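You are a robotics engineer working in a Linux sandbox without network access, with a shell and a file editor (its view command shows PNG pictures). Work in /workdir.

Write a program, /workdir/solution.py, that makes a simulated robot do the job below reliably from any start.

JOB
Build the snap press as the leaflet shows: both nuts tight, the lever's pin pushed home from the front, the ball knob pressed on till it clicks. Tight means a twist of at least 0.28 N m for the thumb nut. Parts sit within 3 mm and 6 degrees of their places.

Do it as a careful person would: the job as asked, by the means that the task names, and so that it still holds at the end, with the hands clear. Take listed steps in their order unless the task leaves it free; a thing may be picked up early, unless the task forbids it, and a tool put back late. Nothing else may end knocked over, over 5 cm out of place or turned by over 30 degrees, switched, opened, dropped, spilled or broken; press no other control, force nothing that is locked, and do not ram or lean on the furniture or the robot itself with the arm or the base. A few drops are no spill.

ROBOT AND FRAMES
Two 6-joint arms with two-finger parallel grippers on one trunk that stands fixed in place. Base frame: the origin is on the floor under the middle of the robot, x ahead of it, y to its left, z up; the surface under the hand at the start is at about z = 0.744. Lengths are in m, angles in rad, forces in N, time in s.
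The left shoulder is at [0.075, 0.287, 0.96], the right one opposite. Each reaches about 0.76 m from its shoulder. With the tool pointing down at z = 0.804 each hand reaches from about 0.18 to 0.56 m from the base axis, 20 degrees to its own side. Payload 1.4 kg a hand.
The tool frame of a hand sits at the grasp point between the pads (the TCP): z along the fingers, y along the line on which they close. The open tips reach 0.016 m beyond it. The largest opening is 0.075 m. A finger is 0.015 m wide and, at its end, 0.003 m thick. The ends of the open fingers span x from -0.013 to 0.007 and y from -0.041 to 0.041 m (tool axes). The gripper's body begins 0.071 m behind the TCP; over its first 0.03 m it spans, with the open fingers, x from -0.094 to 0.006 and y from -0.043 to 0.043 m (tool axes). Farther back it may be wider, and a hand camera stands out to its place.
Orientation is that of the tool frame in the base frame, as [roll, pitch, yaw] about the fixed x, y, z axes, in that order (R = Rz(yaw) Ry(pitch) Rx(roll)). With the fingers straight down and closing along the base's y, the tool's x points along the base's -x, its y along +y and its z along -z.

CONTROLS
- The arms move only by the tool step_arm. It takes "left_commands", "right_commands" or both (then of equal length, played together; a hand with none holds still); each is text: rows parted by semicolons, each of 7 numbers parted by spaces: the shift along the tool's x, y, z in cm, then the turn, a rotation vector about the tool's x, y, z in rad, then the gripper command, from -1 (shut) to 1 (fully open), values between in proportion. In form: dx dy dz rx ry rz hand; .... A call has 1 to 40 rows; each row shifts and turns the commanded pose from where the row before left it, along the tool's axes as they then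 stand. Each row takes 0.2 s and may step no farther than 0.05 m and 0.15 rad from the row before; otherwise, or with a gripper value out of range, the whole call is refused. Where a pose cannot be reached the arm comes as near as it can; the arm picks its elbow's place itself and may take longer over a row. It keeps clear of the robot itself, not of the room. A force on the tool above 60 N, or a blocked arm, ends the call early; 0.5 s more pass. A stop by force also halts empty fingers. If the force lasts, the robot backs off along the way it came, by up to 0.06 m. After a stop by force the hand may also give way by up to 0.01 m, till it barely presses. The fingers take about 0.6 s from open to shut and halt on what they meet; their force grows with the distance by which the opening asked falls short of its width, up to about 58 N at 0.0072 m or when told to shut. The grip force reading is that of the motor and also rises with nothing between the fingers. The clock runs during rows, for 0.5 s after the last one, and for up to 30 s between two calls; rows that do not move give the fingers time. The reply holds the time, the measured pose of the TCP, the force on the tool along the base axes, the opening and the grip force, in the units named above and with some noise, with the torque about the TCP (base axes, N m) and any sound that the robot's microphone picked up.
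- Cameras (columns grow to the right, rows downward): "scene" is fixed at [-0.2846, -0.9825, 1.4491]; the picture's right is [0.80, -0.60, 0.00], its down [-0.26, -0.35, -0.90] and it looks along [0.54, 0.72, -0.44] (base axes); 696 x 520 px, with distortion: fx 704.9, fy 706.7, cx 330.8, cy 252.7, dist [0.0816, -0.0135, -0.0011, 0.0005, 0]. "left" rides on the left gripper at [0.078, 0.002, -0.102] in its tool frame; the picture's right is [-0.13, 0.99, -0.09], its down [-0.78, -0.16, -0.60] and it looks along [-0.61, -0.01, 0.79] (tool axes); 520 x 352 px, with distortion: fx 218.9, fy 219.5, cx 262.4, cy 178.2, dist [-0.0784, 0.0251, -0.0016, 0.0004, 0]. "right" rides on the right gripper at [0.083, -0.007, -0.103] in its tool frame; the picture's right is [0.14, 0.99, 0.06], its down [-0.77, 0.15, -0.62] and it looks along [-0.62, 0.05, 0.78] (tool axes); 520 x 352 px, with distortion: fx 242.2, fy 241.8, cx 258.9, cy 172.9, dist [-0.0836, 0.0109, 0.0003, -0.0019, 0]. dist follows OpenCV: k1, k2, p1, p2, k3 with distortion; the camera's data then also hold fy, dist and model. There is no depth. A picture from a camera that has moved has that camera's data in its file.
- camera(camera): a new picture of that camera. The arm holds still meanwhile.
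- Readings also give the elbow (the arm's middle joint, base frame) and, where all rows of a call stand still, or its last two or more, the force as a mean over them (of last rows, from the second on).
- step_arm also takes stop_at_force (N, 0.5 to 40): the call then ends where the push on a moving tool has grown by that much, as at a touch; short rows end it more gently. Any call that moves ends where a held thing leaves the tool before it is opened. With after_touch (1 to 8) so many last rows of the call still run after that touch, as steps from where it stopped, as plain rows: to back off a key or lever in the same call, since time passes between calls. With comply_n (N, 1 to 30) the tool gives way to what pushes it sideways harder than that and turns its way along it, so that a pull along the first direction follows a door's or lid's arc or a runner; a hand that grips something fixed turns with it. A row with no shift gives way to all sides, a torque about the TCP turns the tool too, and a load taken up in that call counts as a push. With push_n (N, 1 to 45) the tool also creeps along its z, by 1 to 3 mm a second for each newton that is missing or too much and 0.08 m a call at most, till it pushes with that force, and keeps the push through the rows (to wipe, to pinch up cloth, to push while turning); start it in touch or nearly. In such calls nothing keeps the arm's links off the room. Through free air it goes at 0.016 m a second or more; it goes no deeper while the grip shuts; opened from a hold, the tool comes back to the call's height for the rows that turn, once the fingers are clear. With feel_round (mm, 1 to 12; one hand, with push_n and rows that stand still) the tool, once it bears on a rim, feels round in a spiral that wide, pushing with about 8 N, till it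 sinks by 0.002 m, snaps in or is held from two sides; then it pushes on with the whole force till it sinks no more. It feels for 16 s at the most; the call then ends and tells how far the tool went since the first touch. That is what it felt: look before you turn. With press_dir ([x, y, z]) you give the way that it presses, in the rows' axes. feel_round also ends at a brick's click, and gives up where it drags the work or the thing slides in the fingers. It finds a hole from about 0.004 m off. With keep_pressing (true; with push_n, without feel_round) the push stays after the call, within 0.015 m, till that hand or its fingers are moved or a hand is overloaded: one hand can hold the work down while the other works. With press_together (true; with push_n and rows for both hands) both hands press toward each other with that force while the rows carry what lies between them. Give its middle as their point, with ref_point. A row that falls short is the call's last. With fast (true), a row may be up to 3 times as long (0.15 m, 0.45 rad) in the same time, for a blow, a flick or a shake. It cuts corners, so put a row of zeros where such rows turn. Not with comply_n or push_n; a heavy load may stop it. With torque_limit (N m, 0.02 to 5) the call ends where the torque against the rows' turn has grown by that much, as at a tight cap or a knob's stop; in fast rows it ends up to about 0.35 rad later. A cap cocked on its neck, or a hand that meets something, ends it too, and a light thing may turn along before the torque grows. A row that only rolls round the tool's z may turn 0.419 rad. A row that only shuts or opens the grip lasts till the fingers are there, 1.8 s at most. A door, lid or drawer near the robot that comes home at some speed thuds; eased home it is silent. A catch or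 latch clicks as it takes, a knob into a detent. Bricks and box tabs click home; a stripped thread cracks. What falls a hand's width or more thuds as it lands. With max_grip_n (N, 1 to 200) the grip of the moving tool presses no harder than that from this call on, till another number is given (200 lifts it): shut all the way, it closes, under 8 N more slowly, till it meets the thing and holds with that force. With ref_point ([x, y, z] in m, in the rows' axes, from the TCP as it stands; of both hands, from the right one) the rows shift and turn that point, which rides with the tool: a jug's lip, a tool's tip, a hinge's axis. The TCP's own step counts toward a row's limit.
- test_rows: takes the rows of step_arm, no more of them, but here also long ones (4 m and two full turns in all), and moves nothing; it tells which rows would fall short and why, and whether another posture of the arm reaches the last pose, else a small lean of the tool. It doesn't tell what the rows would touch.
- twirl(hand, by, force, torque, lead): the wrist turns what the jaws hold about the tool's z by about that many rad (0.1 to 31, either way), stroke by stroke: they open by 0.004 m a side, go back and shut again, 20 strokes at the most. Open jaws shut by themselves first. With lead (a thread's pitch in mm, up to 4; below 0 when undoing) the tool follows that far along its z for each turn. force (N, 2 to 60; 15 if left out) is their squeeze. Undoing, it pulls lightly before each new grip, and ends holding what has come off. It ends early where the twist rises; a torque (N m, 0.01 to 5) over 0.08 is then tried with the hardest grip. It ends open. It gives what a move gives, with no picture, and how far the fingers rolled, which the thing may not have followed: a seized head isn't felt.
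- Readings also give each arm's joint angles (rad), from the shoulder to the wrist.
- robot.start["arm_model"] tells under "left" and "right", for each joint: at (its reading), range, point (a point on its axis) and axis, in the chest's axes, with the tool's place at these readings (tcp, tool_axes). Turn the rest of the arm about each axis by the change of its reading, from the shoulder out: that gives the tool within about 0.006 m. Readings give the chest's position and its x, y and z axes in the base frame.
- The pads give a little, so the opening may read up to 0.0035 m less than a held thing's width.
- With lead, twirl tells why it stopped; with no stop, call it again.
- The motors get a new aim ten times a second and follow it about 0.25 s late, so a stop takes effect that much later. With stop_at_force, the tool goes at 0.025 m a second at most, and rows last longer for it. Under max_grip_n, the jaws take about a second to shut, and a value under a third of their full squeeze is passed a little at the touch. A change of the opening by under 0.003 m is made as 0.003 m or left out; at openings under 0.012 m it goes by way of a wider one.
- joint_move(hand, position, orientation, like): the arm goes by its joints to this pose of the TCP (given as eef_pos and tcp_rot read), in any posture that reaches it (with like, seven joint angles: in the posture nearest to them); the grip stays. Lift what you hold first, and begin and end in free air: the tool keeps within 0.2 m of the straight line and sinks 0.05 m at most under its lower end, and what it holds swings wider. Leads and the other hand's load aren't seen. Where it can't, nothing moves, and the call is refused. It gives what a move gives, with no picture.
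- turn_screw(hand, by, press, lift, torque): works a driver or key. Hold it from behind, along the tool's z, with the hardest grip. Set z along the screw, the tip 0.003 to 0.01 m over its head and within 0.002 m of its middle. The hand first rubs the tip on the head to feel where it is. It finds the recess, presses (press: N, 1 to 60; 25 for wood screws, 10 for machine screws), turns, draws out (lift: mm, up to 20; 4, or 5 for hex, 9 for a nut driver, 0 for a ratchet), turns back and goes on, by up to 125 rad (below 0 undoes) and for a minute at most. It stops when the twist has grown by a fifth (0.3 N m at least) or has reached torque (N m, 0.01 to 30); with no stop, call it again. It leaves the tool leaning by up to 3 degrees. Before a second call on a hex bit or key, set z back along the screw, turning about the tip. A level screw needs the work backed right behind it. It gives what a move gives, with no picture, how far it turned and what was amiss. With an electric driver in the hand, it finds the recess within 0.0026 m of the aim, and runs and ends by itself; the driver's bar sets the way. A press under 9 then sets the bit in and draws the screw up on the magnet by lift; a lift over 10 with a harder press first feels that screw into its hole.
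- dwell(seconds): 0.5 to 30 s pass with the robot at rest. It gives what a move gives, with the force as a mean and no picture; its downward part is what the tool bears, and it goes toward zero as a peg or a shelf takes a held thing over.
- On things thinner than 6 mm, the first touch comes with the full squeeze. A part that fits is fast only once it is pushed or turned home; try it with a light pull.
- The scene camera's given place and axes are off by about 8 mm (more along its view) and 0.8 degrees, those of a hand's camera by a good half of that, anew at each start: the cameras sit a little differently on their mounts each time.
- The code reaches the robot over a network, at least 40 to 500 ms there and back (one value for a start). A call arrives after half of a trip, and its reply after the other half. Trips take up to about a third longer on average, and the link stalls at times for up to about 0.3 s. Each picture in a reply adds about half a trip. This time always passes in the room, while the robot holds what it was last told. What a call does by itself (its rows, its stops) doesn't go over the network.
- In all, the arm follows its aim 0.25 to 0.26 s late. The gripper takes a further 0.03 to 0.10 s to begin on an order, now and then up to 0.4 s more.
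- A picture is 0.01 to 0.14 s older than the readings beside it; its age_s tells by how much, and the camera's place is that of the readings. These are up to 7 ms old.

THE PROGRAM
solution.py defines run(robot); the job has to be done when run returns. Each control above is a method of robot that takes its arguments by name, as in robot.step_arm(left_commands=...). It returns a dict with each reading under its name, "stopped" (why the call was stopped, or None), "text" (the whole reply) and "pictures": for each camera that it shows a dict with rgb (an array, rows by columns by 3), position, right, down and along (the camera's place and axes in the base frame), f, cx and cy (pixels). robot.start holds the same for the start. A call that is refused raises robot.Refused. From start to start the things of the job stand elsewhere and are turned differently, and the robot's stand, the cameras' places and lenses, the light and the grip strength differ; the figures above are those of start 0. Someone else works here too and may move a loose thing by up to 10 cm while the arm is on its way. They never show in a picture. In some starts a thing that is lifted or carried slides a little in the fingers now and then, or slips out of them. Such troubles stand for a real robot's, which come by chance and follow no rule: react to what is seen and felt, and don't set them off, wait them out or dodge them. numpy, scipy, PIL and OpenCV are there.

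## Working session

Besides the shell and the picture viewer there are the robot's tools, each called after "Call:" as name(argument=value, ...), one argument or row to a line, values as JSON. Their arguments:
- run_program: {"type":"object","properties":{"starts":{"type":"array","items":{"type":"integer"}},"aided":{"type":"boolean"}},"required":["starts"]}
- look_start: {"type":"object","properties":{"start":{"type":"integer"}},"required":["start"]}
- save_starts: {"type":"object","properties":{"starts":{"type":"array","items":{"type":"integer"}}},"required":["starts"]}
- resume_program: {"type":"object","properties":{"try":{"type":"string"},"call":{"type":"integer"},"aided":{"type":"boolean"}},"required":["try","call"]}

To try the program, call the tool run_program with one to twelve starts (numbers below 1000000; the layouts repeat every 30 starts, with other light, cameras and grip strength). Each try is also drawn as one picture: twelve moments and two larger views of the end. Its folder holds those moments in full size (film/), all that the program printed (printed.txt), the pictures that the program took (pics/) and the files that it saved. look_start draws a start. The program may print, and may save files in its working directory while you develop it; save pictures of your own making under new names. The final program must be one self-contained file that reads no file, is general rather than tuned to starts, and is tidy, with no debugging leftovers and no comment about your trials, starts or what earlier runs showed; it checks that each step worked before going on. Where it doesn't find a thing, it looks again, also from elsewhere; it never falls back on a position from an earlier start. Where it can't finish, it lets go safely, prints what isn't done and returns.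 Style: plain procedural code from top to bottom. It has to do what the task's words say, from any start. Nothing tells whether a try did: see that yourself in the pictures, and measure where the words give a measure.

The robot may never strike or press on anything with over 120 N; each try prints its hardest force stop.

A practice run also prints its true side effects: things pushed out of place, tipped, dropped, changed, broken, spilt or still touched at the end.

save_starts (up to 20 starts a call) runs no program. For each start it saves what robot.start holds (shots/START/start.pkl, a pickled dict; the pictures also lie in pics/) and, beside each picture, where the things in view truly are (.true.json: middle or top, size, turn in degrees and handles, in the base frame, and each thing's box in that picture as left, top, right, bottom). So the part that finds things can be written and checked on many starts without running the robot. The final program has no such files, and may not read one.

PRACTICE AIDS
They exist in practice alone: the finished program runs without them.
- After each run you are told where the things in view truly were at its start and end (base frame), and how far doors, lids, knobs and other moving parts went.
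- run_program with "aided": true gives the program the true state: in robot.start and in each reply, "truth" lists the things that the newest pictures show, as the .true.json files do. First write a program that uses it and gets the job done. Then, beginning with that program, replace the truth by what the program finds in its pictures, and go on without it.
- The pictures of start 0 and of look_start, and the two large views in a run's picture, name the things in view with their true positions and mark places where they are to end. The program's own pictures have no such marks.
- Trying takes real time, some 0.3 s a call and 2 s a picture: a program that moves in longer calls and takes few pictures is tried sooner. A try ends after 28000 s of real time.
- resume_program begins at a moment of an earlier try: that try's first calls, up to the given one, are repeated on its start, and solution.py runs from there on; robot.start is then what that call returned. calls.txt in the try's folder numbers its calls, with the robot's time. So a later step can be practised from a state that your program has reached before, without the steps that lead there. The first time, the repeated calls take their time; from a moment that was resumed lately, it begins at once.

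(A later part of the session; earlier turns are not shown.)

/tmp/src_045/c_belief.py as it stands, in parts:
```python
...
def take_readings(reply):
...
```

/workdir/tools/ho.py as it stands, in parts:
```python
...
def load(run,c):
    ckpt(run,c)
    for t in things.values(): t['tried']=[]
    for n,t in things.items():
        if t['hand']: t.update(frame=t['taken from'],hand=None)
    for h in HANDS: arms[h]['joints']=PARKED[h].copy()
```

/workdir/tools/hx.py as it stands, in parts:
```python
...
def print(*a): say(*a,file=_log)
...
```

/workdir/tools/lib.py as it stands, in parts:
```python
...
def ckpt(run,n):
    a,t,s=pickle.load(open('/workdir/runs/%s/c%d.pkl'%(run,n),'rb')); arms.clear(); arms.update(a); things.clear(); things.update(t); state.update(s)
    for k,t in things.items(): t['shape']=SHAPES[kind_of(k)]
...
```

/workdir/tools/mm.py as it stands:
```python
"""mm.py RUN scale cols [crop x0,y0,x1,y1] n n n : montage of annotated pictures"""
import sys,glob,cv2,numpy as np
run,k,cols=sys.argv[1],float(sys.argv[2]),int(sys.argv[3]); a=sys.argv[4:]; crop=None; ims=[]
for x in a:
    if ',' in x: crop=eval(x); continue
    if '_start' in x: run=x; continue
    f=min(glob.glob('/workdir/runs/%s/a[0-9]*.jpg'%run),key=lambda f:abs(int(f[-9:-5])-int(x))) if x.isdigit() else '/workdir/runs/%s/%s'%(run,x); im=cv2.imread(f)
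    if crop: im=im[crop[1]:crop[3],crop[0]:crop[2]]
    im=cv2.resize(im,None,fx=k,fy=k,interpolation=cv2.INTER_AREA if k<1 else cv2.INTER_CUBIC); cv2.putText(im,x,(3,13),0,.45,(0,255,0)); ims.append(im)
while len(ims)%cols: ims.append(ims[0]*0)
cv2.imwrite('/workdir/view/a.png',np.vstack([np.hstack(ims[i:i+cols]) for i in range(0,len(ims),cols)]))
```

View /workdir/view/a.png

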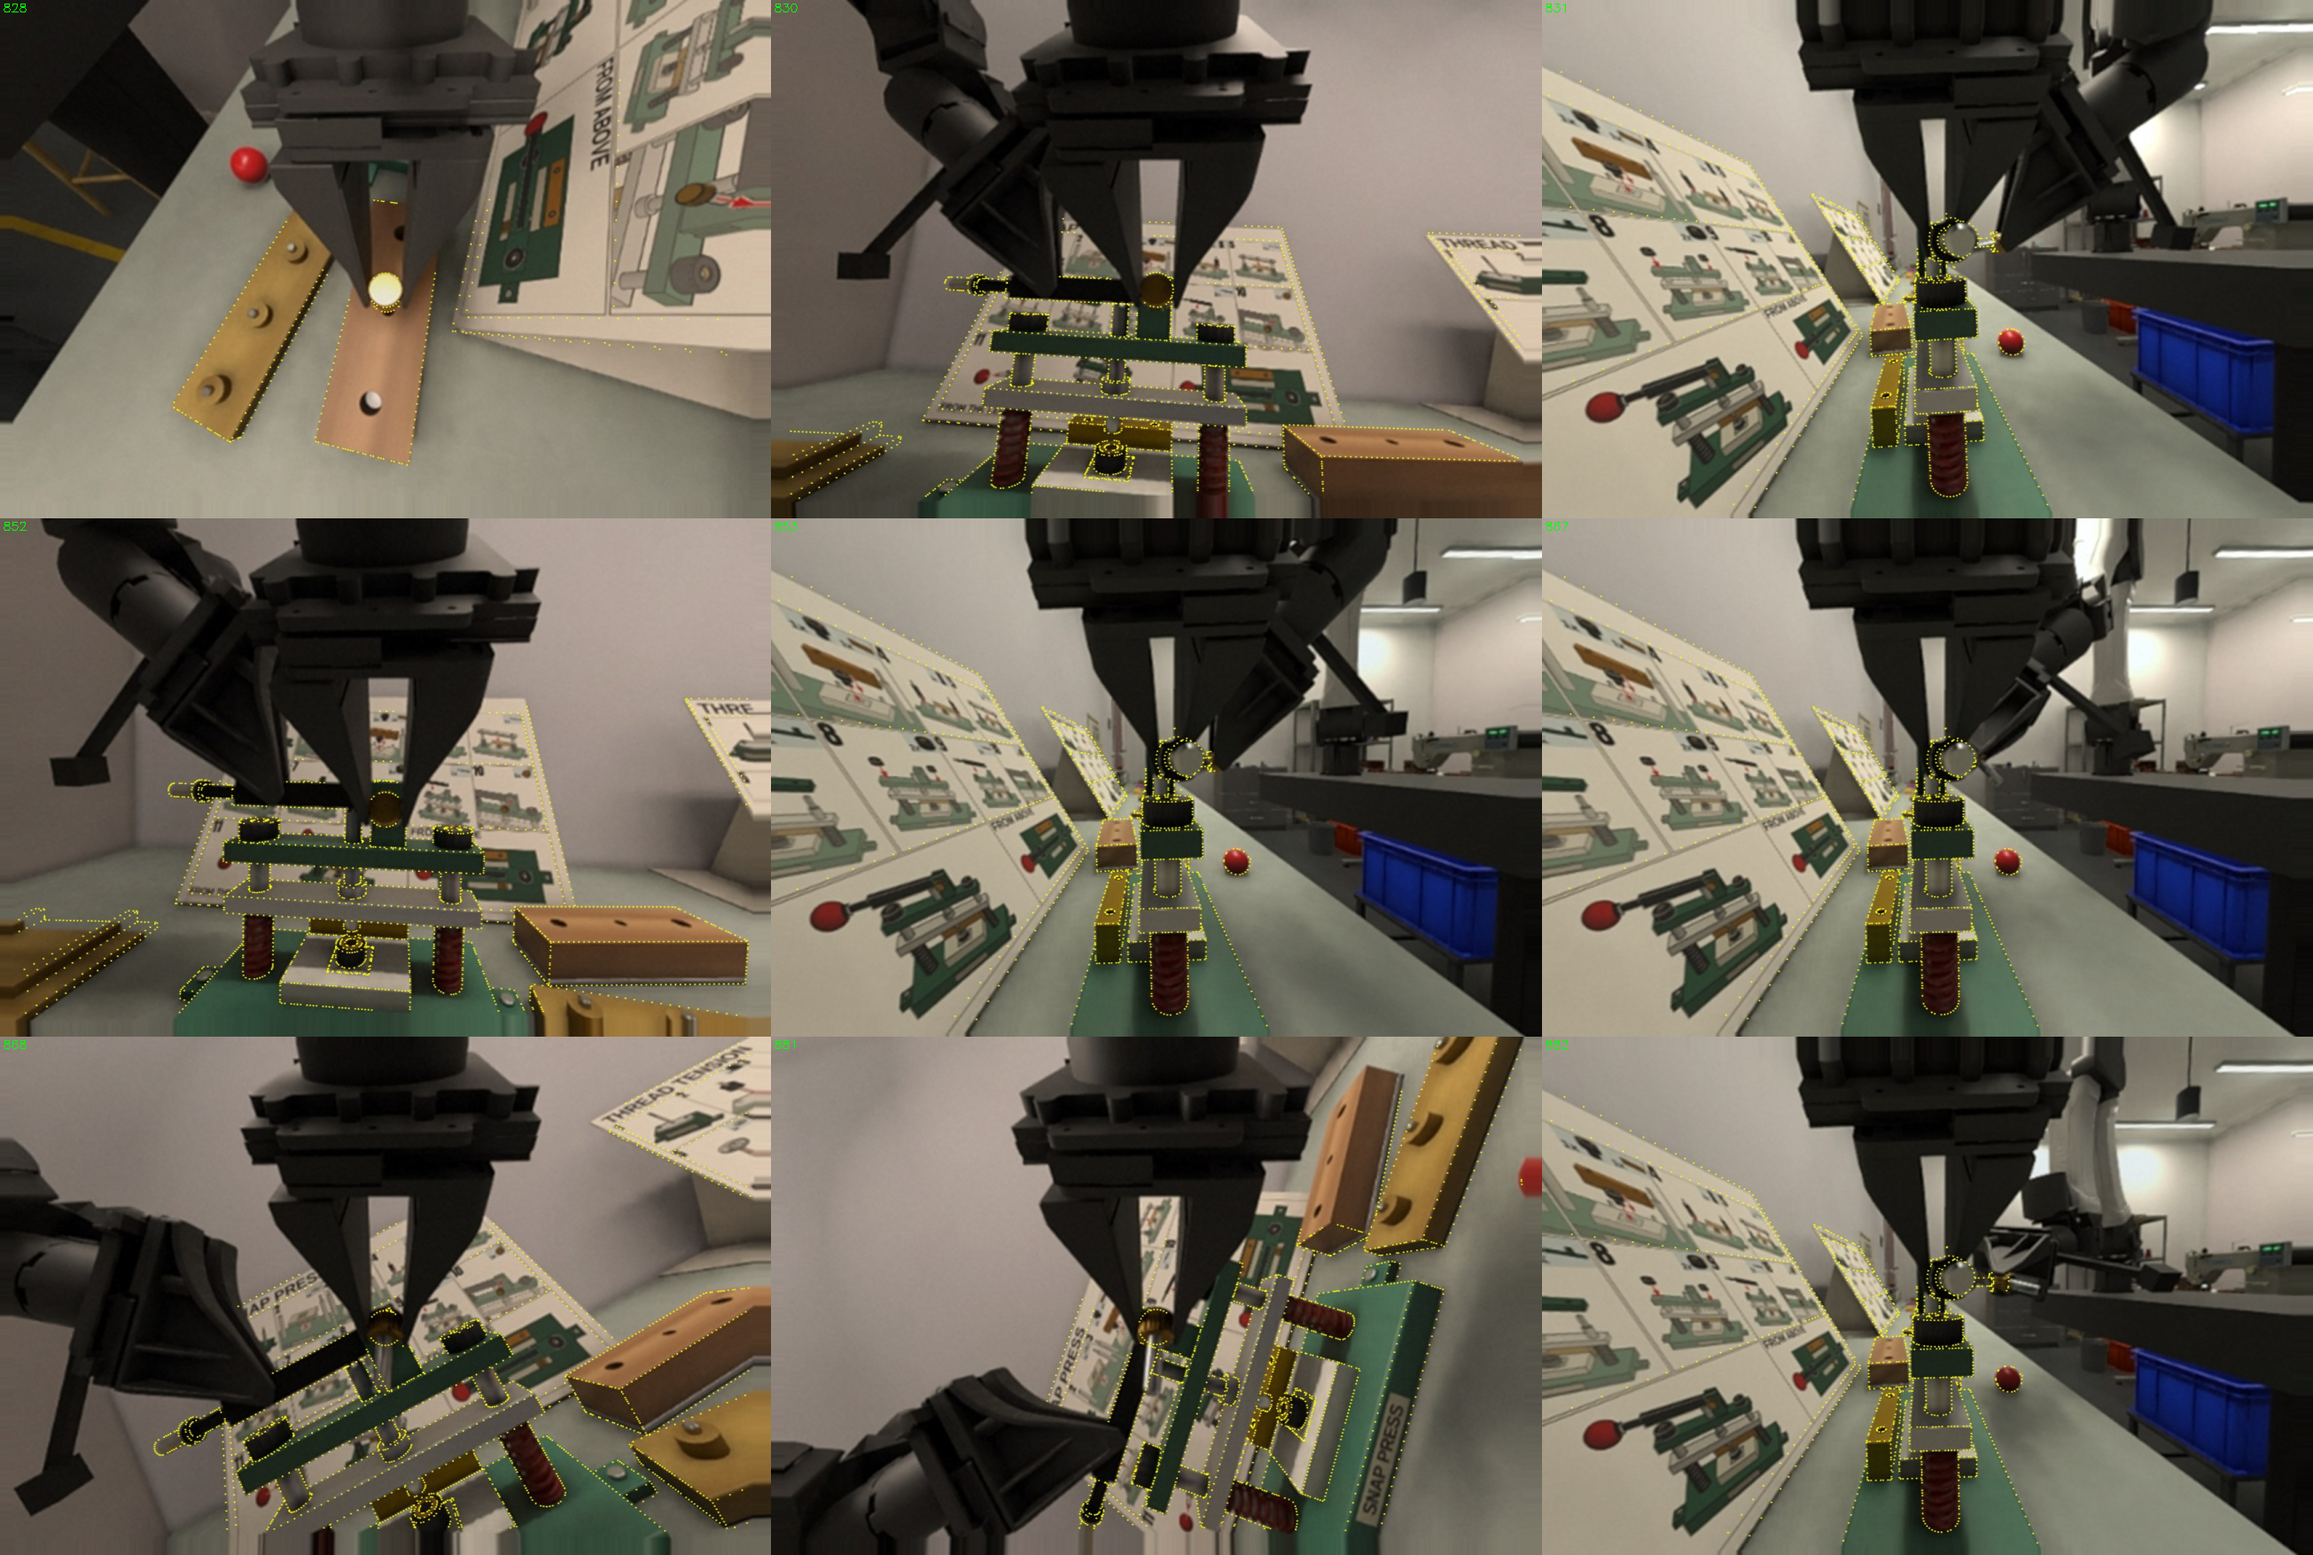

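```bash
cd /workdir; f=runs/045_start82/log.txt; n=$(grep -n 'CHECKPOINT.* 11 knob' $f | cut -d: -f1); tail -n +$((n-4)) $f | cut -c1-130 | grep -v '   look' | head -90; echo ...; tail -n +$n $f | grep -c Trying;  tail -n +$n $f | grep  Trying | sort | uniq -c
```

```text
confirm pin [0.62 0.5 ] [-0.2 -1.1 -4.4  3.3  3.7 -0.1]
confirm lever [0.6 0.5] [-0.1  0.3  0.4 -0.3 -0.6  1. ]
DONE lever [-0.1  0.3  0.4 -0.3 -0.6  1. ]
DONE pin [-0.1 -1.3 -4.6  3.4  3.7 -0.1]
CHECKPOINT 931 11 knob t=1694
pick knob left 0.9 skew 0
grip knob left w 30.5 27.8 s 0.919 [ 1.  -2.9 -0.5]
carry knob 0.3
       [ 0.   0.  26.4] None [-4.2  5.4 35.8] [ 2.9 -0.   1.1] [0.3 0.  0.2]
       [-1.   1.  26.4] [0. 0. 0.] [-4.5  6.1 34.8] [ 2.6 -0.   1. ] [-0.5  0.5  0.9]
       [-1.   1.  26.4] [-0.295  0.27  -1.5  ] [-8.2  5.1 32. ] [1.3 1.  0.6] [0.2 0.3 0.8]
       [-1.   1.  26.4] [0. 0. 0.] [-8.6  6.5 33.9] [2.  0.6 1.4] [-1.4  0.2  0.2]
       [-1.   1.  26.4] [-0.295  0.27  -1.5  ] [-10.2   5.1  31.9] [1.1 1.1 0.9] [-0.3  1.   0. ]
       [-1.   1.  26.4] [ 0.07  -0.797 -3.   ] [-8.4 -2.6 29.6] [ 0.9 -0.4  1.9] [ 1.   0.5 -0.9]
       [-1.   1.  26.4] [0. 0. 0.] [-6.8  2.7 33.2] [1.8 0.4 0.9] [-0.8 -0.8 -0.9]
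       [-1.   1.  26.4] [-0.295  0.27  -1.5  ] [-9.2  3.1 30.3] [0.9 1.2 0.7] [0.8 0.2 0.9]
       [-1.   1.  26.4] [ 0.07  -0.797 -3.   ] [-7.2 -2.9 27.3] [ 0.6 -0.4  1.7] [1.2 0.9 0.1]
       [-7.2 -2.9 26.4] [0. 0. 0.] [-12.2  -0.   34.3] [ 6.7 -1.   1. ] [ 0.8  0.1 -1. ]
       [-0.8 -2.9 24.4] None [-4.7 -1.1 31.8] [ 6.8 -1.   0.6] [-1.4  0.1 -0.2]
       [-0.8 -2.9 22.4] None [-4.8  1.5 30.3] [ 7.4 -1.2  0.7] [0.2 0.1 0.7]
       [-0.8 -2.9 22.4] None [-6.7  3.3 29.7] [ 7.2 -1.3  1.2] [0.5 0.1 0.5]
       [-0.8 -2.9 22.4] None [-5.5  2.1 29. ] [ 6.9 -1.5  1.2] [-0.8  0.9 -0.1]
       [-0.8 -2.9 22.4] None [-8.6  3.5 28.9] [ 6.8 -1.2  2. ] [-0.3 -0.4  0.4]
       [-0.8 -2.9 22.4] None [-7.7  3.3 28.6] [ 6.7 -1.1  1.7] [-0.7 -0.1  0.5]
       [-0.8 -2.9 22.4] None [-9.   4.7 28.5] [ 6.7 -1.1  2.3] [-0.9  0.5 -0.3]
       [-0.8 -2.9 17.4] [ 0.   0.  -2.5] [-9.8  0.7 18.6] [ 5.6 -0.4  1.9] [ 0.7  1.  -0.2]
       [ 4.1 -3.2 17.4] [ 0.116  0.435 -2.5  ] [-2.9  0.5 21.9] [ 5.7 -0.9  1.9] [-1.1  0.9 -0.5]
       [ 5.8 -2.6 17.4] [ 0.233  0.869 -2.5  ] [-2.9  0.5 20.6] [ 5.8 -0.5  1.9] [-1.4  0.7  0.2]
       [ 7.5 -2.  17.4] [ 0.349  1.304 -2.5  ] [-0.3  2.8 21.1] [ 6.  -0.5  1.9] [-0.4  0.7  0.5]
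       [ 8.2 -1.2 17.4] [ 0.466  1.739 -2.5  ] [ 0.1  7.1 21.9] [ 6.4 -1.   2.3] [ 0.4 -0.1  1.3]
       [ 0.1  7.1 26.4] [0. 0. 0.] [-4.5 15.1 36.3] [ 7.1 -0.7  2.2] [ 0.6  0.2 -0.3]
       [-0.  -3.  24.4] None [-3.8  1.5 31.4] [ 7.  -0.2  1.5] [ 0.  -0.3 -0.7]
       [-0.  -3.  22.4] None [-6.1  4.2 27.7] [ 7.  -0.3  1.8] [-1.2 -0.1  0. ]
       [-0.  -3.  22.4] None [-6.7  4.  27.8] [ 7.  -0.2  2.2] [-0.3  1.2 -0.5]
       [-0.  -3.  22.4] None [-6.6  4.1 27.6] [ 6.9 -0.2  2. ] [-0.5  0.5  0. ]
       [-0.  -3.  22.4] None [-6.6  3.9 27.7] [ 6.9 -0.3  2.3] [-0.8 -0.2 -0.7]
       [-0.  -3.  22.4] None [-6.9  4.  27.5] [ 6.8 -0.4  2.4] [-0.4 -0.4  0. ]
       [-0.  -3.  22.4] None [-6.7  3.6 27.5] [ 6.8 -0.3  2.5] [-0.7  0.1 -0.7]
       [-0.  -3.  17.4] [ 0.   0.  -2.5] [-8.  -0.2 19.3] [5.6 0.3 2.4] [-1.   2.1 -0.1]
       [ 4.  -2.  17.4] [ 0.    0.45 -2.5 ] [-4.1  1.9 20.1] [5.9 0.  2.7] [-1.3  1.5  0. ]
       [ 6.  -1.  17.4] [ 0.   0.9 -2.5] [-1.9  6.2 20.3] [ 6.  -0.   3.1] [-1.6  2.2  0.1]
       [-1.9  6.2 26.4] [0. 0. 0.] [-4.3 11.9 35.1] [6.6 0.3 2.2] [-0.3  0.4 -0.1]
       [ 0.8 -2.9 24.4] None [-2.2  5.1 31.7] [6.7 0.8 2. ] [ 0.3  0.7 -0.4]
       [ 0.8 -2.9 22.4] None [-5.7  3.7 29.3] [6.6 0.8 2.3] [-1.2  0.2  0.8]
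       [ 0.8 -2.9 22.4] None [-3.9  3.3 29.1] [6.4 0.6 2.1] [-1.3  0.2  0.5]
       [ 0.8 -2.9 22.4] None [-4.6  2.9 28. ] [6.5 0.8 2.2] [-1.7  1.1 -0.9]
       [ 0.8 -2.9 22.4] None [-2.8  2.9 27.8] [6.4 0.6 1.8] [0.3 1.  0.2]
       [ 0.8 -2.9 22.4] None [-4.2  2.8 26.6] [6.4 0.8 2.1] [ 0.3  0.8 -0.8]
       [ 0.8 -2.9 22.4] None [-5.2  3.3 26.4] [6.3 0.8 2.2] [-0.2 -0.1 -0.5]
       [ 0.8 -2.9 17.4] [-0.   0.  -2.5] [-8.2  0.8 19.5] [5.4 1.4 2.5] [0.4 2.2 0.6]
       [ 4.3 -0.9 17.4] [-0.116  0.435 -2.5  ] [-5.1  4.4 20.3] [5.5 1.4 3.2] [-1.   1.5  0.8]
       [-5.1  4.4 26.4] [0. 0. 0.] [-11.6   6.8  30.4] [ 6.1 -1.6  2.1] [ 1.2  1.  -0.8]
       [-0.8 -2.9 24.4] None [-4.8  1.  29.4] [ 6.1 -1.9  1.8] [-1.2  0.   0.7]
       [-0.8 -2.9 22.4] None [-6.5  1.5 28.9] [ 6.4 -2.   2.4] [-0.3  0.2  0.7]
       [-0.8 -2.9 22.4] None [-7.1  2.5 28.8] [ 6.3 -2.   2.3] [-0.3 -0.3 -0.1]
       [-0.8 -2.9 22.4] None [-5.8  4.  28.7] [ 6.4 -2.   2.6] [-1.5  0.8 -1. ]
       [-0.8 -2.9 22.4] None [-7.3  4.1 28.5] [ 6.3 -1.9  2.9] [1.  0.1 0.2]
       [-0.8 -2.9 22.4] None [-8.2  4.3 28.4] [ 6.3 -1.9  2.8] [ 0.9  0.3 -1.5]
       [-0.8 -2.9 22.4] None [-6.8  3.5 28.4] [ 6.3 -1.9  2.5] [-0.7 -0.2 -0.9]
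       [-0.8 -2.9 17.4] [ 0.   0.  -2.5] [-12.7   1.2  18. ] [ 5.2 -0.6  3. ] [ 0.2  0.5 -0.8]
       [ 5.6 -3.6 17.4] [ 0.116  0.435 -2.5  ] [-9.6  2.9 20.6] [ 5.6 -0.9  4.2] [-0.9  1.9  0.6]
       [10.6 -3.9 17.4] [ 0.233  0.869 -2.5  ] [-5.1  7.2 20.5] [ 6.1 -1.1  4.5] [-2.4  2.1  0.1]
       [-5.1  7.2 26.4] [0. 0. 0.] [-11.4  13.1  34.7] [ 6.4 -0.5  2.3] [ 1.3  0.1 -1.1]
       [-0.  -3.  24.4] None [-3.1  0.8 28.2] [ 6.3 -0.4  1.7] [ 0.   0.5 -0.9]
       [-0.  -3.  22.4] None [-6.5  3.2 28.3] [ 6.4 -0.6  2.5] [ 1.6 -0.2 -0.4]
       [-0.  -3.  22.4] None [-4.9  2.7 28.4] [ 6.5 -0.7  2.4] [ 0.   1.2 -0.5]
       [-0.  -3.  22.4] None [-7.1  5.1 28.5] [ 6.5 -0.8  2.5] [ 1.3  0.4 -0.3]
       [-0.  -3.  22.4] None [-4.9  3.2 28.4] [ 6.5 -0.8  2.4] [-0.2 -1.1 -1.2]
       [-0.  -3.  22.4] None [-4.5  2.8 28.3] [ 6.5 -0.8  2.2] [ 0.6 -0.1 -0.5]
       [-0.  -3.  22.4] None [-5.2  3.2 28.4] [ 6.5 -0.8  2.4] [ 0.2 -0.7  0.1]
       [-0.  -3.  17.4] [ 0.   0.  -2.5] [-8.7  1.2 19.5] [5.8 0.4 2.4] [-0.3  2.4 -0.8]
       [ 4.4 -2.  17.4] [ 0.    0.45 -2.5 ] [-4.9  2.1 20.4] [5.9 0.2 2.8] [-0.8  0.9  0.3]
       [ 6.8 -1.  17.4] [ 0.   0.9 -2.5] [-4.   4.6 20.2] [5.9 0.3 3. ] [-1.9  1.  -0.2]
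       [-4.   4.6 26.4] [0. 0. 0.] [-7.   9.8 35.3] [6.4 0.3 2.4] [0.8 0.4 0.1]
       [ 0.8 -2.9 24.4] None [-4.2  3.5 30.7] [6.5 0.6 2.1] [ 0.3  0.6 -0.6]
       [ 0.8 -2.9 22.4] None [-4.5  3.8 28.9] [6.6 0.8 2. ] [ 0.7  0.3 -0.8]
       [ 0.8 -2.9 22.4] None [-3.3  3.4 28.6] [6.5 0.7 2. ] [-0.2  0.3 -0.4]
       [ 0.8 -2.9 22.4] None [-3.8  2.6 28.6] [6.5 0.7 2. ] [1.2 0.5 0.6]
       [ 0.8 -2.9 22.4] None [-5.2  3.5 28.7] [6.5 0.7 2.4] [-0.6 -0.2  1.2]
       [ 0.8 -2.9 22.4] None [-5.5  2.6 28.3] [6.3 0.8 2.5] [ 0.  -0.4  0.4]
       [ 0.8 -2.9 22.4] None [-3.9  2.8 27.3] [6.3 0.8 2. ] [-0.2 -0.1  0.7]
       [ 0.8 -2.9 17.4] [-0.   0.  -2.5] [-8.5  1.4 19.3] [5.4 1.5 2.5] [-0.9  3.  -0.1]
       [-8.5  1.4 40. ] [0. 0. 1.] [-12.6  10.1  52.2] [ 2.9 -1.2  2. ] [-0.5  0.9  0.4]
Trying again: the knob does not go in
bore 0.77 5.0 0.26
carry knob 0.3
       [ 0.   0.  26.4] None [-2.2  6.6 32.4] [ 1.9 -0.6  1.3] [ 0.2  0.1 -1.4]
       [-1.   1.  26.4] [0. 0. 0.] [-0.6  7.2 32.6] [ 2.  -0.6  0.5] [ 0.7 -0.3 -0.8]
       [-1.   1.  26.4] [-0.295  0.27  -1.5  ] [-2.8  5.8 29.2] [ 0.9  0.2 -0. ] [-0.5 -0.1  0.1]
       [-1.   1.  26.4] [0. 0. 0.] [-2.1  4.4 31. ] [ 1.3 -0.6  1.1] [-0.8 -0.3 -0.4]
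...
11
      1 Trying again: the knob does not go in
      1 Trying again: the knob has turned in the fingers
      9 Trying again: the right arm finds no free way
```

```bash
cd /workdir; cat src/f_motion.py; sed -n 60,161p src/a_geometry.py; cat tools/trk.py; ls runs/045_start82 | grep -v 'jpg$' | head -30 | tr '\n' ' '
```

```text
# ---------------------------------------------------------------- moving
# A joint rests anywhere within its friction's play around its command. So commands lead the wanted
# angles by a bias and by that play, both of which are learnt from the moves made in free air.

WEIGHTS = {'die table': 0.5, 'fence': 0.8, 'guide bar': 1.6, 'ram': 0.4, 'head': 2.0, 'lever': 1.6}
STRIDE = np.array([0.08, 0.08, 0.08, 0.13, 0.13, 0.14])


class Trouble(Exception):
    """A step did not work."""


def foot_error(hand, frames):
    errors = arms[hand]['errors']
    step = errors[10:16] + errors[17:23] + np.zeros(frames.shape[:-2] + (6,))
    step[..., :3] += np.cross(errors[13:16], frames[..., :3, 3] - FOOT[hand])
    return step


def joints_wanted(hand, tool):
    """The joint readings at which the tool truly has this pose."""
    return joints_for(hand, nudged(tool, -foot_error(hand, tool))) - arms[hand]['to_joints'] @ arms[hand]['errors']


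def check_holds():
    for name, thing in things.items():
        if thing['hand'] and arms[thing['hand']]['width'] < 0.004:
            believe(name, frame_of(name), thing['size'], slopes_of(name), doubt_of(5, 5, 5, 5))
            thing['lost'] = True
            raise Trouble('the %s slipped out' % name)


def command(hand, aims, **options):
    """Sends commanded tool poses as rows."""
    arm, rows = arms[hand], []
    for aim in aims:
        step = difference(aim, arm['aim'])
        count = int(max(length(step[:3]) / 0.048, length(step[3:]) / 0.145)) + 1
        for _ in range(count):
            local = in_axes_of(arm['aim'])[:6, :6] @ step / count
            rows.append(' '.join('%.6f' % value for value in (*local[:3] * 100, *local[3:], 2 * arm['opening'] / OPEN - 1)))
            arm['aim'] = nudged(arm['aim'], step / count)
    for first in range(0, len(rows), 40):
        reply = state['robot'].step_arm(**{hand + '_commands': ';'.join(rows[first:first + 40])}, **options)
        take_readings(reply)
        if 'knob' in held_by(hand) and re.search('heard:.*(snap|click)', reply['text']):
            things['knob']['fast'] = True
        if reply['stopped'] or 'out of reach' in reply['text']:
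            arm['aim'] = arm['read']
        check_holds()
        if arm['aim'] is arm['read']:
            return False
    return True


def payload(hand, joints):
    """The joint torques that bear what a hand holds."""
    torques, tool = np.zeros(6), tool_at(hand, joints)
    for name in held_by(hand):
        middle = apply(tool @ things[name]['frame'], things[name]['shape']['middle'][None] * MM)[0]
        torques += WEIGHTS.get(name, 0) * (lever_arm(middle - tool[:3, 3]) @ jacobian(hand, joints))[2]
    return torques


def follow(hand, path, load=None):
    """Takes the joints through these angles, one set a row, while their extra torques rise to the load."""
    arm = arms[hand]
    heading = np.clip(np.diff(np.vstack([arm['joints'], path]), axis=0) / 0.001, -1, 1)
    loads = np.linspace(arm['load'], np.zeros(6) if load is None else load, len(path) + 1)[1:]
    leads = arm['bias'] + heading * FRICTION + (loads + payload(hand, path[-1])) / STIFFNESS
    aims = tool_at(hand, np.clip(path + leads, LOWEST + 0.01, HIGHEST - 0.01))
    done = command(hand, [*aims, aims[-1]])
    if done and load is None and not arm['load'].any():
        arm['bias'] = np.clip(arm['bias'] + 0.2 * np.clip(path[-1] - arm['joints'], -0.01, 0.01), -0.02, 0.02)
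    arm['load'] = loads[-1]
    return done


def glide(hand, tool, stride=0.012, load=None):
    """Moves the tool straight to a pose."""
    start = arms[hand]['tool']
    steps = between(np.zeros(6), difference(tool, start), stride * np.array([1, 1, 1, 8, 8, 8]))
    return follow(hand, joints_wanted(hand, nudged(start, steps)), load)


def torques_for(hand, point, force, torque=(0, 0, 0)):
    arm = arms[hand]
    return np.r_[force, torque] @ lever_arm(point - arm['tool'][:3, 3]) @ jacobian(hand, arm['joints'])


def set_jaws(hand, opening):
    arms[hand]['opening'] = min(opening, OPEN)
    command(hand, [arms[hand]['aim']] * 3)


    out[..., :3, 3] = frame[..., :3, 3] + step[..., :3]
    return out


def difference(frame, start):
    """The step that nudges start into frame."""
    return np.concatenate([frame[..., :3, 3] - start[..., :3, 3], rotvec_of(frame @ inverse(start))], -1)


def length(vectors):
    return np.sqrt((vectors * vectors).sum(-1))


def unit(vectors):
    return vectors / (length(vectors)[..., None] + 1e-12)


def grid(*values):
    return [a.ravel() for a in np.meshgrid(*values, indexing='ij')]


def best_apart(merit, marks, count):
    """The best entries whose marks lie at least 1 apart."""
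    merit, chosen = merit.copy(), []
    while len(chosen) < count and merit.max() > -1:
        chosen.append(merit.argmax())
        merit[length(marks - marks[chosen[-1]]) < 1] = -1
    return chosen


def pointing(yaw=0.0, pitch=0.0, roll=0.0):
    """A tool that points down, then leans by pitch towards the heading yaw (degrees)."""
    return turn(EZ, yaw) @ turn(EY, 180 - np.asarray(pitch)) @ turn(EZ, roll)


# ---------------------------------------------------------------- the arms

FOOT = {'left': np.array([0.06, 0.3, 0.96]), 'right': np.array([0.06, -0.3, 0.96])}
LINKS = np.array([[0, 0, 0], [0.02, 0, 0], [0, 0, 0.264], [0.245, 0, 0.06], [0.0739, 0, 0], [0, 0, 0]])
AXES = np.array([EZ, EY, EY, EY, EZ, EX])
FLANGE = shift(0.1664, 0, -0.044) @ turn(EY, 90)
LOWEST = np.array([-2.5, -1.535, -1.535, -1.535, -1.535, -2.059])
HIGHEST = np.array([2.5, 2.059, 1.483, 1.535, 1.535, 2.059])
STRETCHED = -np.arctan2(0.245, 0.06)
STIFFNESS = np.array([80, 80, 80, 10, 10, 10])
FRICTION = np.array([0.0055, 0.011, 0.008, 0.004, 0.004, 0.006])
OPEN = 0.075


def joint_frames(hand, joints):
    """The frames of the six joints and of the tool."""
    steps = pose(LINKS, joints[..., None] * AXES)
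    frames = [pose(FOOT[hand]) @ steps[..., 0, :, :]]
    for k in range(1, 6):
        frames.append(frames[-1] @ steps[..., k, :, :])
    return frames + [frames[-1] @ FLANGE]


def tool_at(hand, joints):
    return joint_frames(hand, joints)[6]


def joints_for(hand, tool):
    """The joint angles that reach a tool pose; out of reach, the elbow comes out stretched."""
    wrist = tool @ inverse(FLANGE)
    place = wrist[..., :3, 3] - FOOT[hand]
    q1 = np.arctan2(place[..., 1], place[..., 0])
    rest = turn(EZ, -q1 / DEG) @ wrist
    pitch = np.arctan2(-rest[..., 2, 0], rest[..., 0, 0])
    q5 = np.arcsin(np.clip(rest[..., 1, 0], -1, 1))
    q6 = np.arctan2(-rest[..., 1, 2], rest[..., 1, 1])
    out = length(place[..., :2]) - LINKS[1, 0] - LINKS[4, 0] * np.cos(pitch)
    up = place[..., 2] + LINKS[4, 0] * np.sin(pitch)
    upper, fore = length(LINKS[2:4])
    bend = np.arccos(np.clip((out ** 2 + up ** 2 - upper ** 2 - fore ** 2) / (2 * upper * fore), -1, 1))
    q2 = np.arctan2(out, up) - np.arctan2(fore * np.sin(bend), upper + fore * np.cos(bend))
    q3 = bend + STRETCHED
    return np.stack([q1, q2, q3, pitch - q2 - q3, q5, q6], -1)


def room_to_move(joints):
    """The angle left before a joint meets its stop or the elbow is all but stretched."""
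    stops = np.minimum(joints - LOWEST, HIGHEST - joints).min(-1)
    return np.minimum(stops, (joints[..., 2] - STRETCHED - 0.3) / 2)


def jacobian(hand, joints):
    frames = np.array(joint_frames(hand, joints))
    axes = np.einsum('kij,kj->ki', frames[:6, :3, :3], AXES)
    return np.hstack([np.cross(axes, frames[6, :3, 3] - frames[:6, :3, 3]), axes]).T


def weight_torques(hand, joints):
    frames = np.array(joint_frames(hand, joints))
    at = frames[:, :3, 3]
    masses = ((1, 1.2, (at[1] + at[2]) / 2), (2, 0.85, (at[2] + at[3]) / 2), (3, 0.45, at[4]), (5, 1.0, (at[5] + at[6]) / 2))
    moments = np.zeros((6, 3))
    for link, mass, centre in masses:
        moments[:link + 1] += np.cross(centre - at[:link + 1], -9.81 * mass * EZ)
    return np.einsum('kij,kj,ki->k', frames[:6, :3, :3], AXES, moments)


"""trk.py RUN FROM TO [width]: compact tracks of part moves"""
import re,sys,numpy as np
def nums(s): return np.array([float(x) for x in s.split()])
n=0; out=[]; a,b=int(sys.argv[2]),int(sys.argv[3]); last=None
for l in open('/workdir/runs/%s/log.txt'%sys.argv[1]):
    w=l.split()
    if w and w[0] in('look','CHECKPOINT'): n=int(w[1])
    if n>b: break
    if n<a: continue
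    m=re.findall(r'\[(.*?)\]',l)
    if l.startswith('       [') and len(m)==5:
        r=[nums(x) for x in m]; p='%.0f,%.0f,%.1f'%tuple(r[2]); p=p.replace('-0,','0,')
        if r[1][2]==-2.5:
            if not r[1][:2].any() and np.abs(r[3][:2]).max()>3: out.append('\n%d D(%.0f,%.0f)'%(n,*r[3][:2]))
            out.append(p)
        elif r[1][2]>0: out.append('UP%.1f'%r[2][2])
        else: out.append('%.0fN:%s'%(abs(r[1][2]),p))
    elif w and w[0] in('entered','Trying','slid?','confirm','tighten','place'): out.append('\n'+re.sub(r' +',' ',l.strip())[:90])
print(' '.join(out)[:int(sys.argv[4]) if len(sys.argv)>4 else 2500])
c110.pkl c1280.pkl c1281.pkl c194.pkl c20.pkl c243.pkl c292.pkl c344.pkl c378.pkl c432.pkl c543.pkl c55.pkl c747.pkl c931.pkl calls.txt film film.png log.txt pics printed.txt s0002.pkl s0004.pkl s0006.pkl s0008.pkl s0010.pkl s0012.pkl s0014.pkl s0016.pkl s0018.pkl s0020.pkl 
```

```bash
cd /workdir; f=runs/045_start82/log.txt; n=$(grep -n 'CHECKPOINT.* 11 knob' $f | cut -d: -f1); tail -n +$n $f | grep -v '^ *\[' | cut -c1-100 | awk '/look/{if(++k%5)next}1' | head -60; sed -n 965,968p runs/045_start82/calls.txt | cut -c1-400; cd tools; python - <<'E'
from lib import *
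import glob
for f in sorted(glob.glob('/workdir/runs/045_start82/s[01]*.pkl')):
    n=int(f[-8:-4])
    if 945<n<985 or n>1240:
        r=pickle.load(open(f,'rb'))
        r=r.get('readings',r) if isinstance(r,dict) else r
        print(n,np.round(r['left_joint angles'],2),np.round(r['right_joint angles'],2))
E
```

```text
CHECKPOINT 931 11 knob t=1694
pick knob left 0.9 skew 0
grip knob left w 30.5 27.8 s 0.919 [ 1.  -2.9 -0.5]
carry knob 0.3
   look 949 l ba66 nu37 gu36 le49 di65 fe77
   look 978 r le48
   look 1015 l ba58 he61! nu58 gu60 le44 di69 fe83
Trying again: the knob does not go in
   look 1043 r kn50
bore 0.77 5.0 0.26
carry knob 0.3
   look 1062 r nu50 le76
   look 1113 l ba69 he48 nu55 gu51 le56 di63 fe89
entered knob 5
   look 1156 r nu51 le72
   swing 7.0
   swing 5.5
   swing 4.9
   look 1164 l he49 nu48 pi67 gu33 le48 di66 fe85
   swing 4.0
   swing 3.6
   look 1171 r nu51 le74
   swing 3.0
confirm knob [0.64 0.77] [ 0.   0.   0.3 -0.2 -2.3 -0.1]
pick knob left 0.1 skew 0
   look 1187 l ba62 nu54 le45 fe85 kn57
grip knob left w 30.5 30.4 s 0.919 [-0.8 -0.3 -0.5]
entered knob 1
   look 1199 r nu59 le77
   swing 7.6
   swing 7.0
   swing 6.7
   look 1207 l ba61! nu60 le53!
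   swing 5.7
   swing 5.3
   look 1214 r nu58 le76
   swing 4.4
confirm knob [0.7  0.64] [-0.1  0.1  1.2  2.5 -1.3  0. ]
pick knob right 0.3 skew 0
   look 1229 r nu52 le49 kn61
grip knob right w 30.5 29.1 s 0.919 [-3.2  1.3 -0.6]
entered knob 1
   look 1241 l he59 nu50 gu44 le74
slid? knob [0.36 0.51] [0.53 0.61]
   swing 7.9
slid? knob [0.39 0.78] [0.68 0.62]
   swing 7.7
slid? knob [0.37 0.78] [0.67 0.61]
   swing 7.6
   look 1249 r nu53 le47
slid? knob [0.37 0.6 ] [0.58 0.6 ]
Trying again: the knob has turned in the fingers
bore 0.31 23.0 0.71
entered knob 1
   look 1258 r sp54 nu58 gu42 le60
   swing 13.3
   swing 13.0
   look 1265 l ba69
   swing 12.2
   swing 12.0
965 1753.9 s step_arm
966 1755.2 s step_arm
967 1756.5 s step_arm
968 1757.8 s step_arm
946 [ 1.25  1.09  0.    1.16  0.04  1.42 -0.07] [-0.15 -0.03  0.    1.6   1.38  1.57  0.05]
949 [0.06 0.3  0.   2.2  0.29 0.83 1.66] [0.67 0.9  0.   0.92 0.74 1.5  0.14]
950 [0.06 0.3  0.   2.2  0.29 0.83 1.66] [0.67 0.9  0.   0.92 0.74 1.5  0.14]
962 [0.13 0.23 0.   2.29 0.18 0.89 1.79] [0.67 0.9  0.   0.92 0.74 1.5  0.14]
963 [0.13 0.23 0.   2.29 0.18 0.89 1.79] [0.67 0.9  0.   0.92 0.74 1.5  0.14]
977 [0.13 0.25 0.   2.27 0.2  0.88 1.77] [0.67 0.9  0.   0.92 0.74 1.5  0.14]
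978 [0.13 0.25 0.   2.27 0.2  0.88 1.77] [0.67 0.9  0.   0.92 0.74 1.5  0.14]
1241 [-0.16  0.24  0.    2.33 -0.19  0.72  0.29] [ 0.88  0.75  0.    1.21  0.72  1.58 -0.75]
1243 [-0.16  0.24  0.    2.33 -0.19  0.72  0.29] [ 0.88  0.74  0.    1.22  0.71  1.57 -0.76]
1244 [-0.16  0.24  0.    2.33 -0.19  0.72  0.29] [ 0.88  0.74  0.    1.22  0.71  1.57 -0.76]
1246 [-0.16  0.24  0.    2.33 -0.19  0.72  0.29] [ 0.88  0.74  0.    1.22  0.71  1.58 -0.76]
1247 [-0.16  0.24  0.    2.33 -0.19  0.72  0.29] [ 0.88  0.74  0.    1.22  0.71  1.58 -0.76]
1249 [-0.16  0.24  0.    2.33 -0.19  0.72  0.29] [ 0.89  0.74  0.    1.24  0.69  1.58 -0.76]
1250 [-0.16  0.24  0.    2.33 -0.19  0.72  0.29] [ 0.89  0.74  0.    1.24  0.69  1.58 -0.76]
1251 [-0.16  0.24  0.    2.33 -0.19  0.72  0.29] [ 0.89  0.74  0.    1.24  0.69  1.58 -0.76]
1254 [0.28 0.6  0.   1.43 0.84 1.49 0.23] [ 0.89  0.74  0.    1.24  0.69  1.58 -0.76]
1255 [0.28 0.6  0.   1.43 0.84 1.49 0.23] [ 0.89  0.74  0.    1.24  0.69  1.58 -0.76]
1258 [0.28 0.6  0.   1.43 0.84 1.49 0.23] [ 1.14  1.1   0.    1.88 -1.56  2.48 -1.79]
1259 [0.28 0.6  0.   1.43 0.84 1.49 0.23] [ 1.14  1.1   0.    1.88 -1.56  2.48 -1.79]
1261 [0.28 0.6  0.   1.43 0.84 1.49 0.23] [ 1.14  1.09  0.    1.88 -1.56  2.48 -1.79]
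1262 [0.28 0.6  0.   1.43 0.84 1.49 0.23] [ 1.14  1.09  0.    1.88 -1.56  2.48 -1.79]
1264 [0.28 0.6  0.   1.43 0.84 1.49 0.23] [ 1.14  1.09  0.    1.88 -1.56  2.48 -1.79]
1265 [0.28 0.6  0.   1.43 0.84 1.49 0.23] [ 1.14  1.09  0.    1.88 -1.56  2.48 -1.79]
1267 [0.28 0.6  0.   1.43 0.84 1.49 0.23] [ 1.14  1.09  0.    1.88 -1.56  2.48 -1.79]
1268 [0.28 0.6  0.   1.43 0.84 1.49 0.23] [ 1.14  1.09  0.    1.88 -1.56  2.48 -1.79]
1270 [0.28 0.6  0.   1.43 0.84 1.49 0.23] [ 1.14  1.09  0.    1.88 -1.56  2.48 -1.78]
1271 [0.28 0.6  0.   1.43 0.84 1.49 0.23] [ 1.14  1.09  0.    1.88 -1.56  2.48 -1.78]
1273 [0.28 0.6  0.   1.43 0.84 1.49 0.23] [ 1.14  1.09  0.    1.88 -1.56  2.48 -1.78]
1274 [0.28 0.6  0.   1.43 0.84 1.49 0.23] [ 1.14  1.09  0.    1.88 -1.56  2.48 -1.78]
1279 [0.28 0.6  0.   1.43 0.84 1.49 0.23] [ 1.14  1.09  0.    1.88 -1.53  2.42 -1.76]
1280 [0.28 0.6  0.   1.43 0.84 1.49 0.23] [ 1.14  1.09  0.    1.88 -1.53  2.42 -1.76]
```

```bash
cd /workdir; python tools/mm.py 045_start82 0.55 3 962 963 1170 1171 1214 1244; cd tools; python - <<'E'
from lib import *
ckpt('045_start82',931)
for h in HANDS: print(h,arms[h]['bias'].round(3), arms[h]['errors'].round(3))
ckpt('045_start82',1280)
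for h in HANDS: print(h,arms[h]['bias'].round(3), arms[h]['errors'].round(3))
for n in (949,962,1170):
    r=pickle.load(open('/workdir/runs/045_start82/s%04d.pkl'%n,'rb')); r=r.get('readings',r); take_readings(r); print(n,arms['left']['joints'].round(2),arms['right']['joints'].round(2), arms['left']['tool'].round(2)[:3])
E
```

```text
left [-0.007 -0.02   0.     0.004 -0.005 -0.004] [ 0.004  0.007 -0.001  0.064  0.005  0.021  0.001  0.001  0.003  0.007  0.002  0.001 -0.002  0.003 -0.023  0.002  0.001  0.    -0.     0.     0.001 -0.    -0.    -0.002  0.001 -0.001 -0.003  0.006
  0.003]
right [ 0.002 -0.002 -0.007 -0.003  0.011  0.004] [ 0.006  0.002  0.004  0.019  0.005  0.05   0.001  0.001  0.003  0.006 -0.001 -0.002  0.002 -0.005 -0.022  0.004 -0.003 -0.    -0.    -0.001  0.003  0.003 -0.001  0.002  0.     0.001  0.001  0.002
  0.002]
left [-0.017 -0.013 -0.007 -0.02  -0.02   0.002] [ 0.004  0.012 -0.002  0.063  0.006  0.021  0.001  0.001  0.003  0.009  0.001  0.001 -0.002  0.    -0.024  0.004 -0.001  0.001 -0.     0.     0.003  0.002 -0.001 -0.002  0.001 -0.001 -0.003  0.006
  0.003]
right [ 0.007 -0.007 -0.005  0.015  0.02   0.003] [ 0.004  0.008  0.001  0.021  0.004  0.051  0.001  0.001  0.004  0.004 -0.001 -0.002  0.002 -0.004 -0.025  0.01   0.004 -0.     0.    -0.001 -0.001 -0.006 -0.001  0.002  0.     0.001  0.001  0.002
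  0.002]
949 [-0.06  0.31  0.63  0.29 -0.73 -1.65] [ 0.67  0.9  -0.65  0.74  0.07  0.13] [[-0.17 -0.97  0.18  0.4 ]
 [-0.74  0.   -0.67  0.14]
 [ 0.65 -0.24 -0.72  0.89]]
962 [-0.13  0.23  0.72  0.18 -0.68 -1.79] [ 0.67  0.9  -0.65  0.74  0.07  0.13] [[-0.14 -0.97  0.21  0.39]
 [-0.76 -0.04 -0.65  0.12]
 [ 0.63 -0.25 -0.73  0.89]]
1170 [-0.14  0.52  0.35  0.6  -0.89 -1.76] [ 1.2   0.59  0.12  0.   -0.71  0.09] [[ 0.05 -1.   -0.07  0.41]
 [-0.65  0.03 -0.76  0.1 ]
 [ 0.76  0.08 -0.64  0.89]]
```

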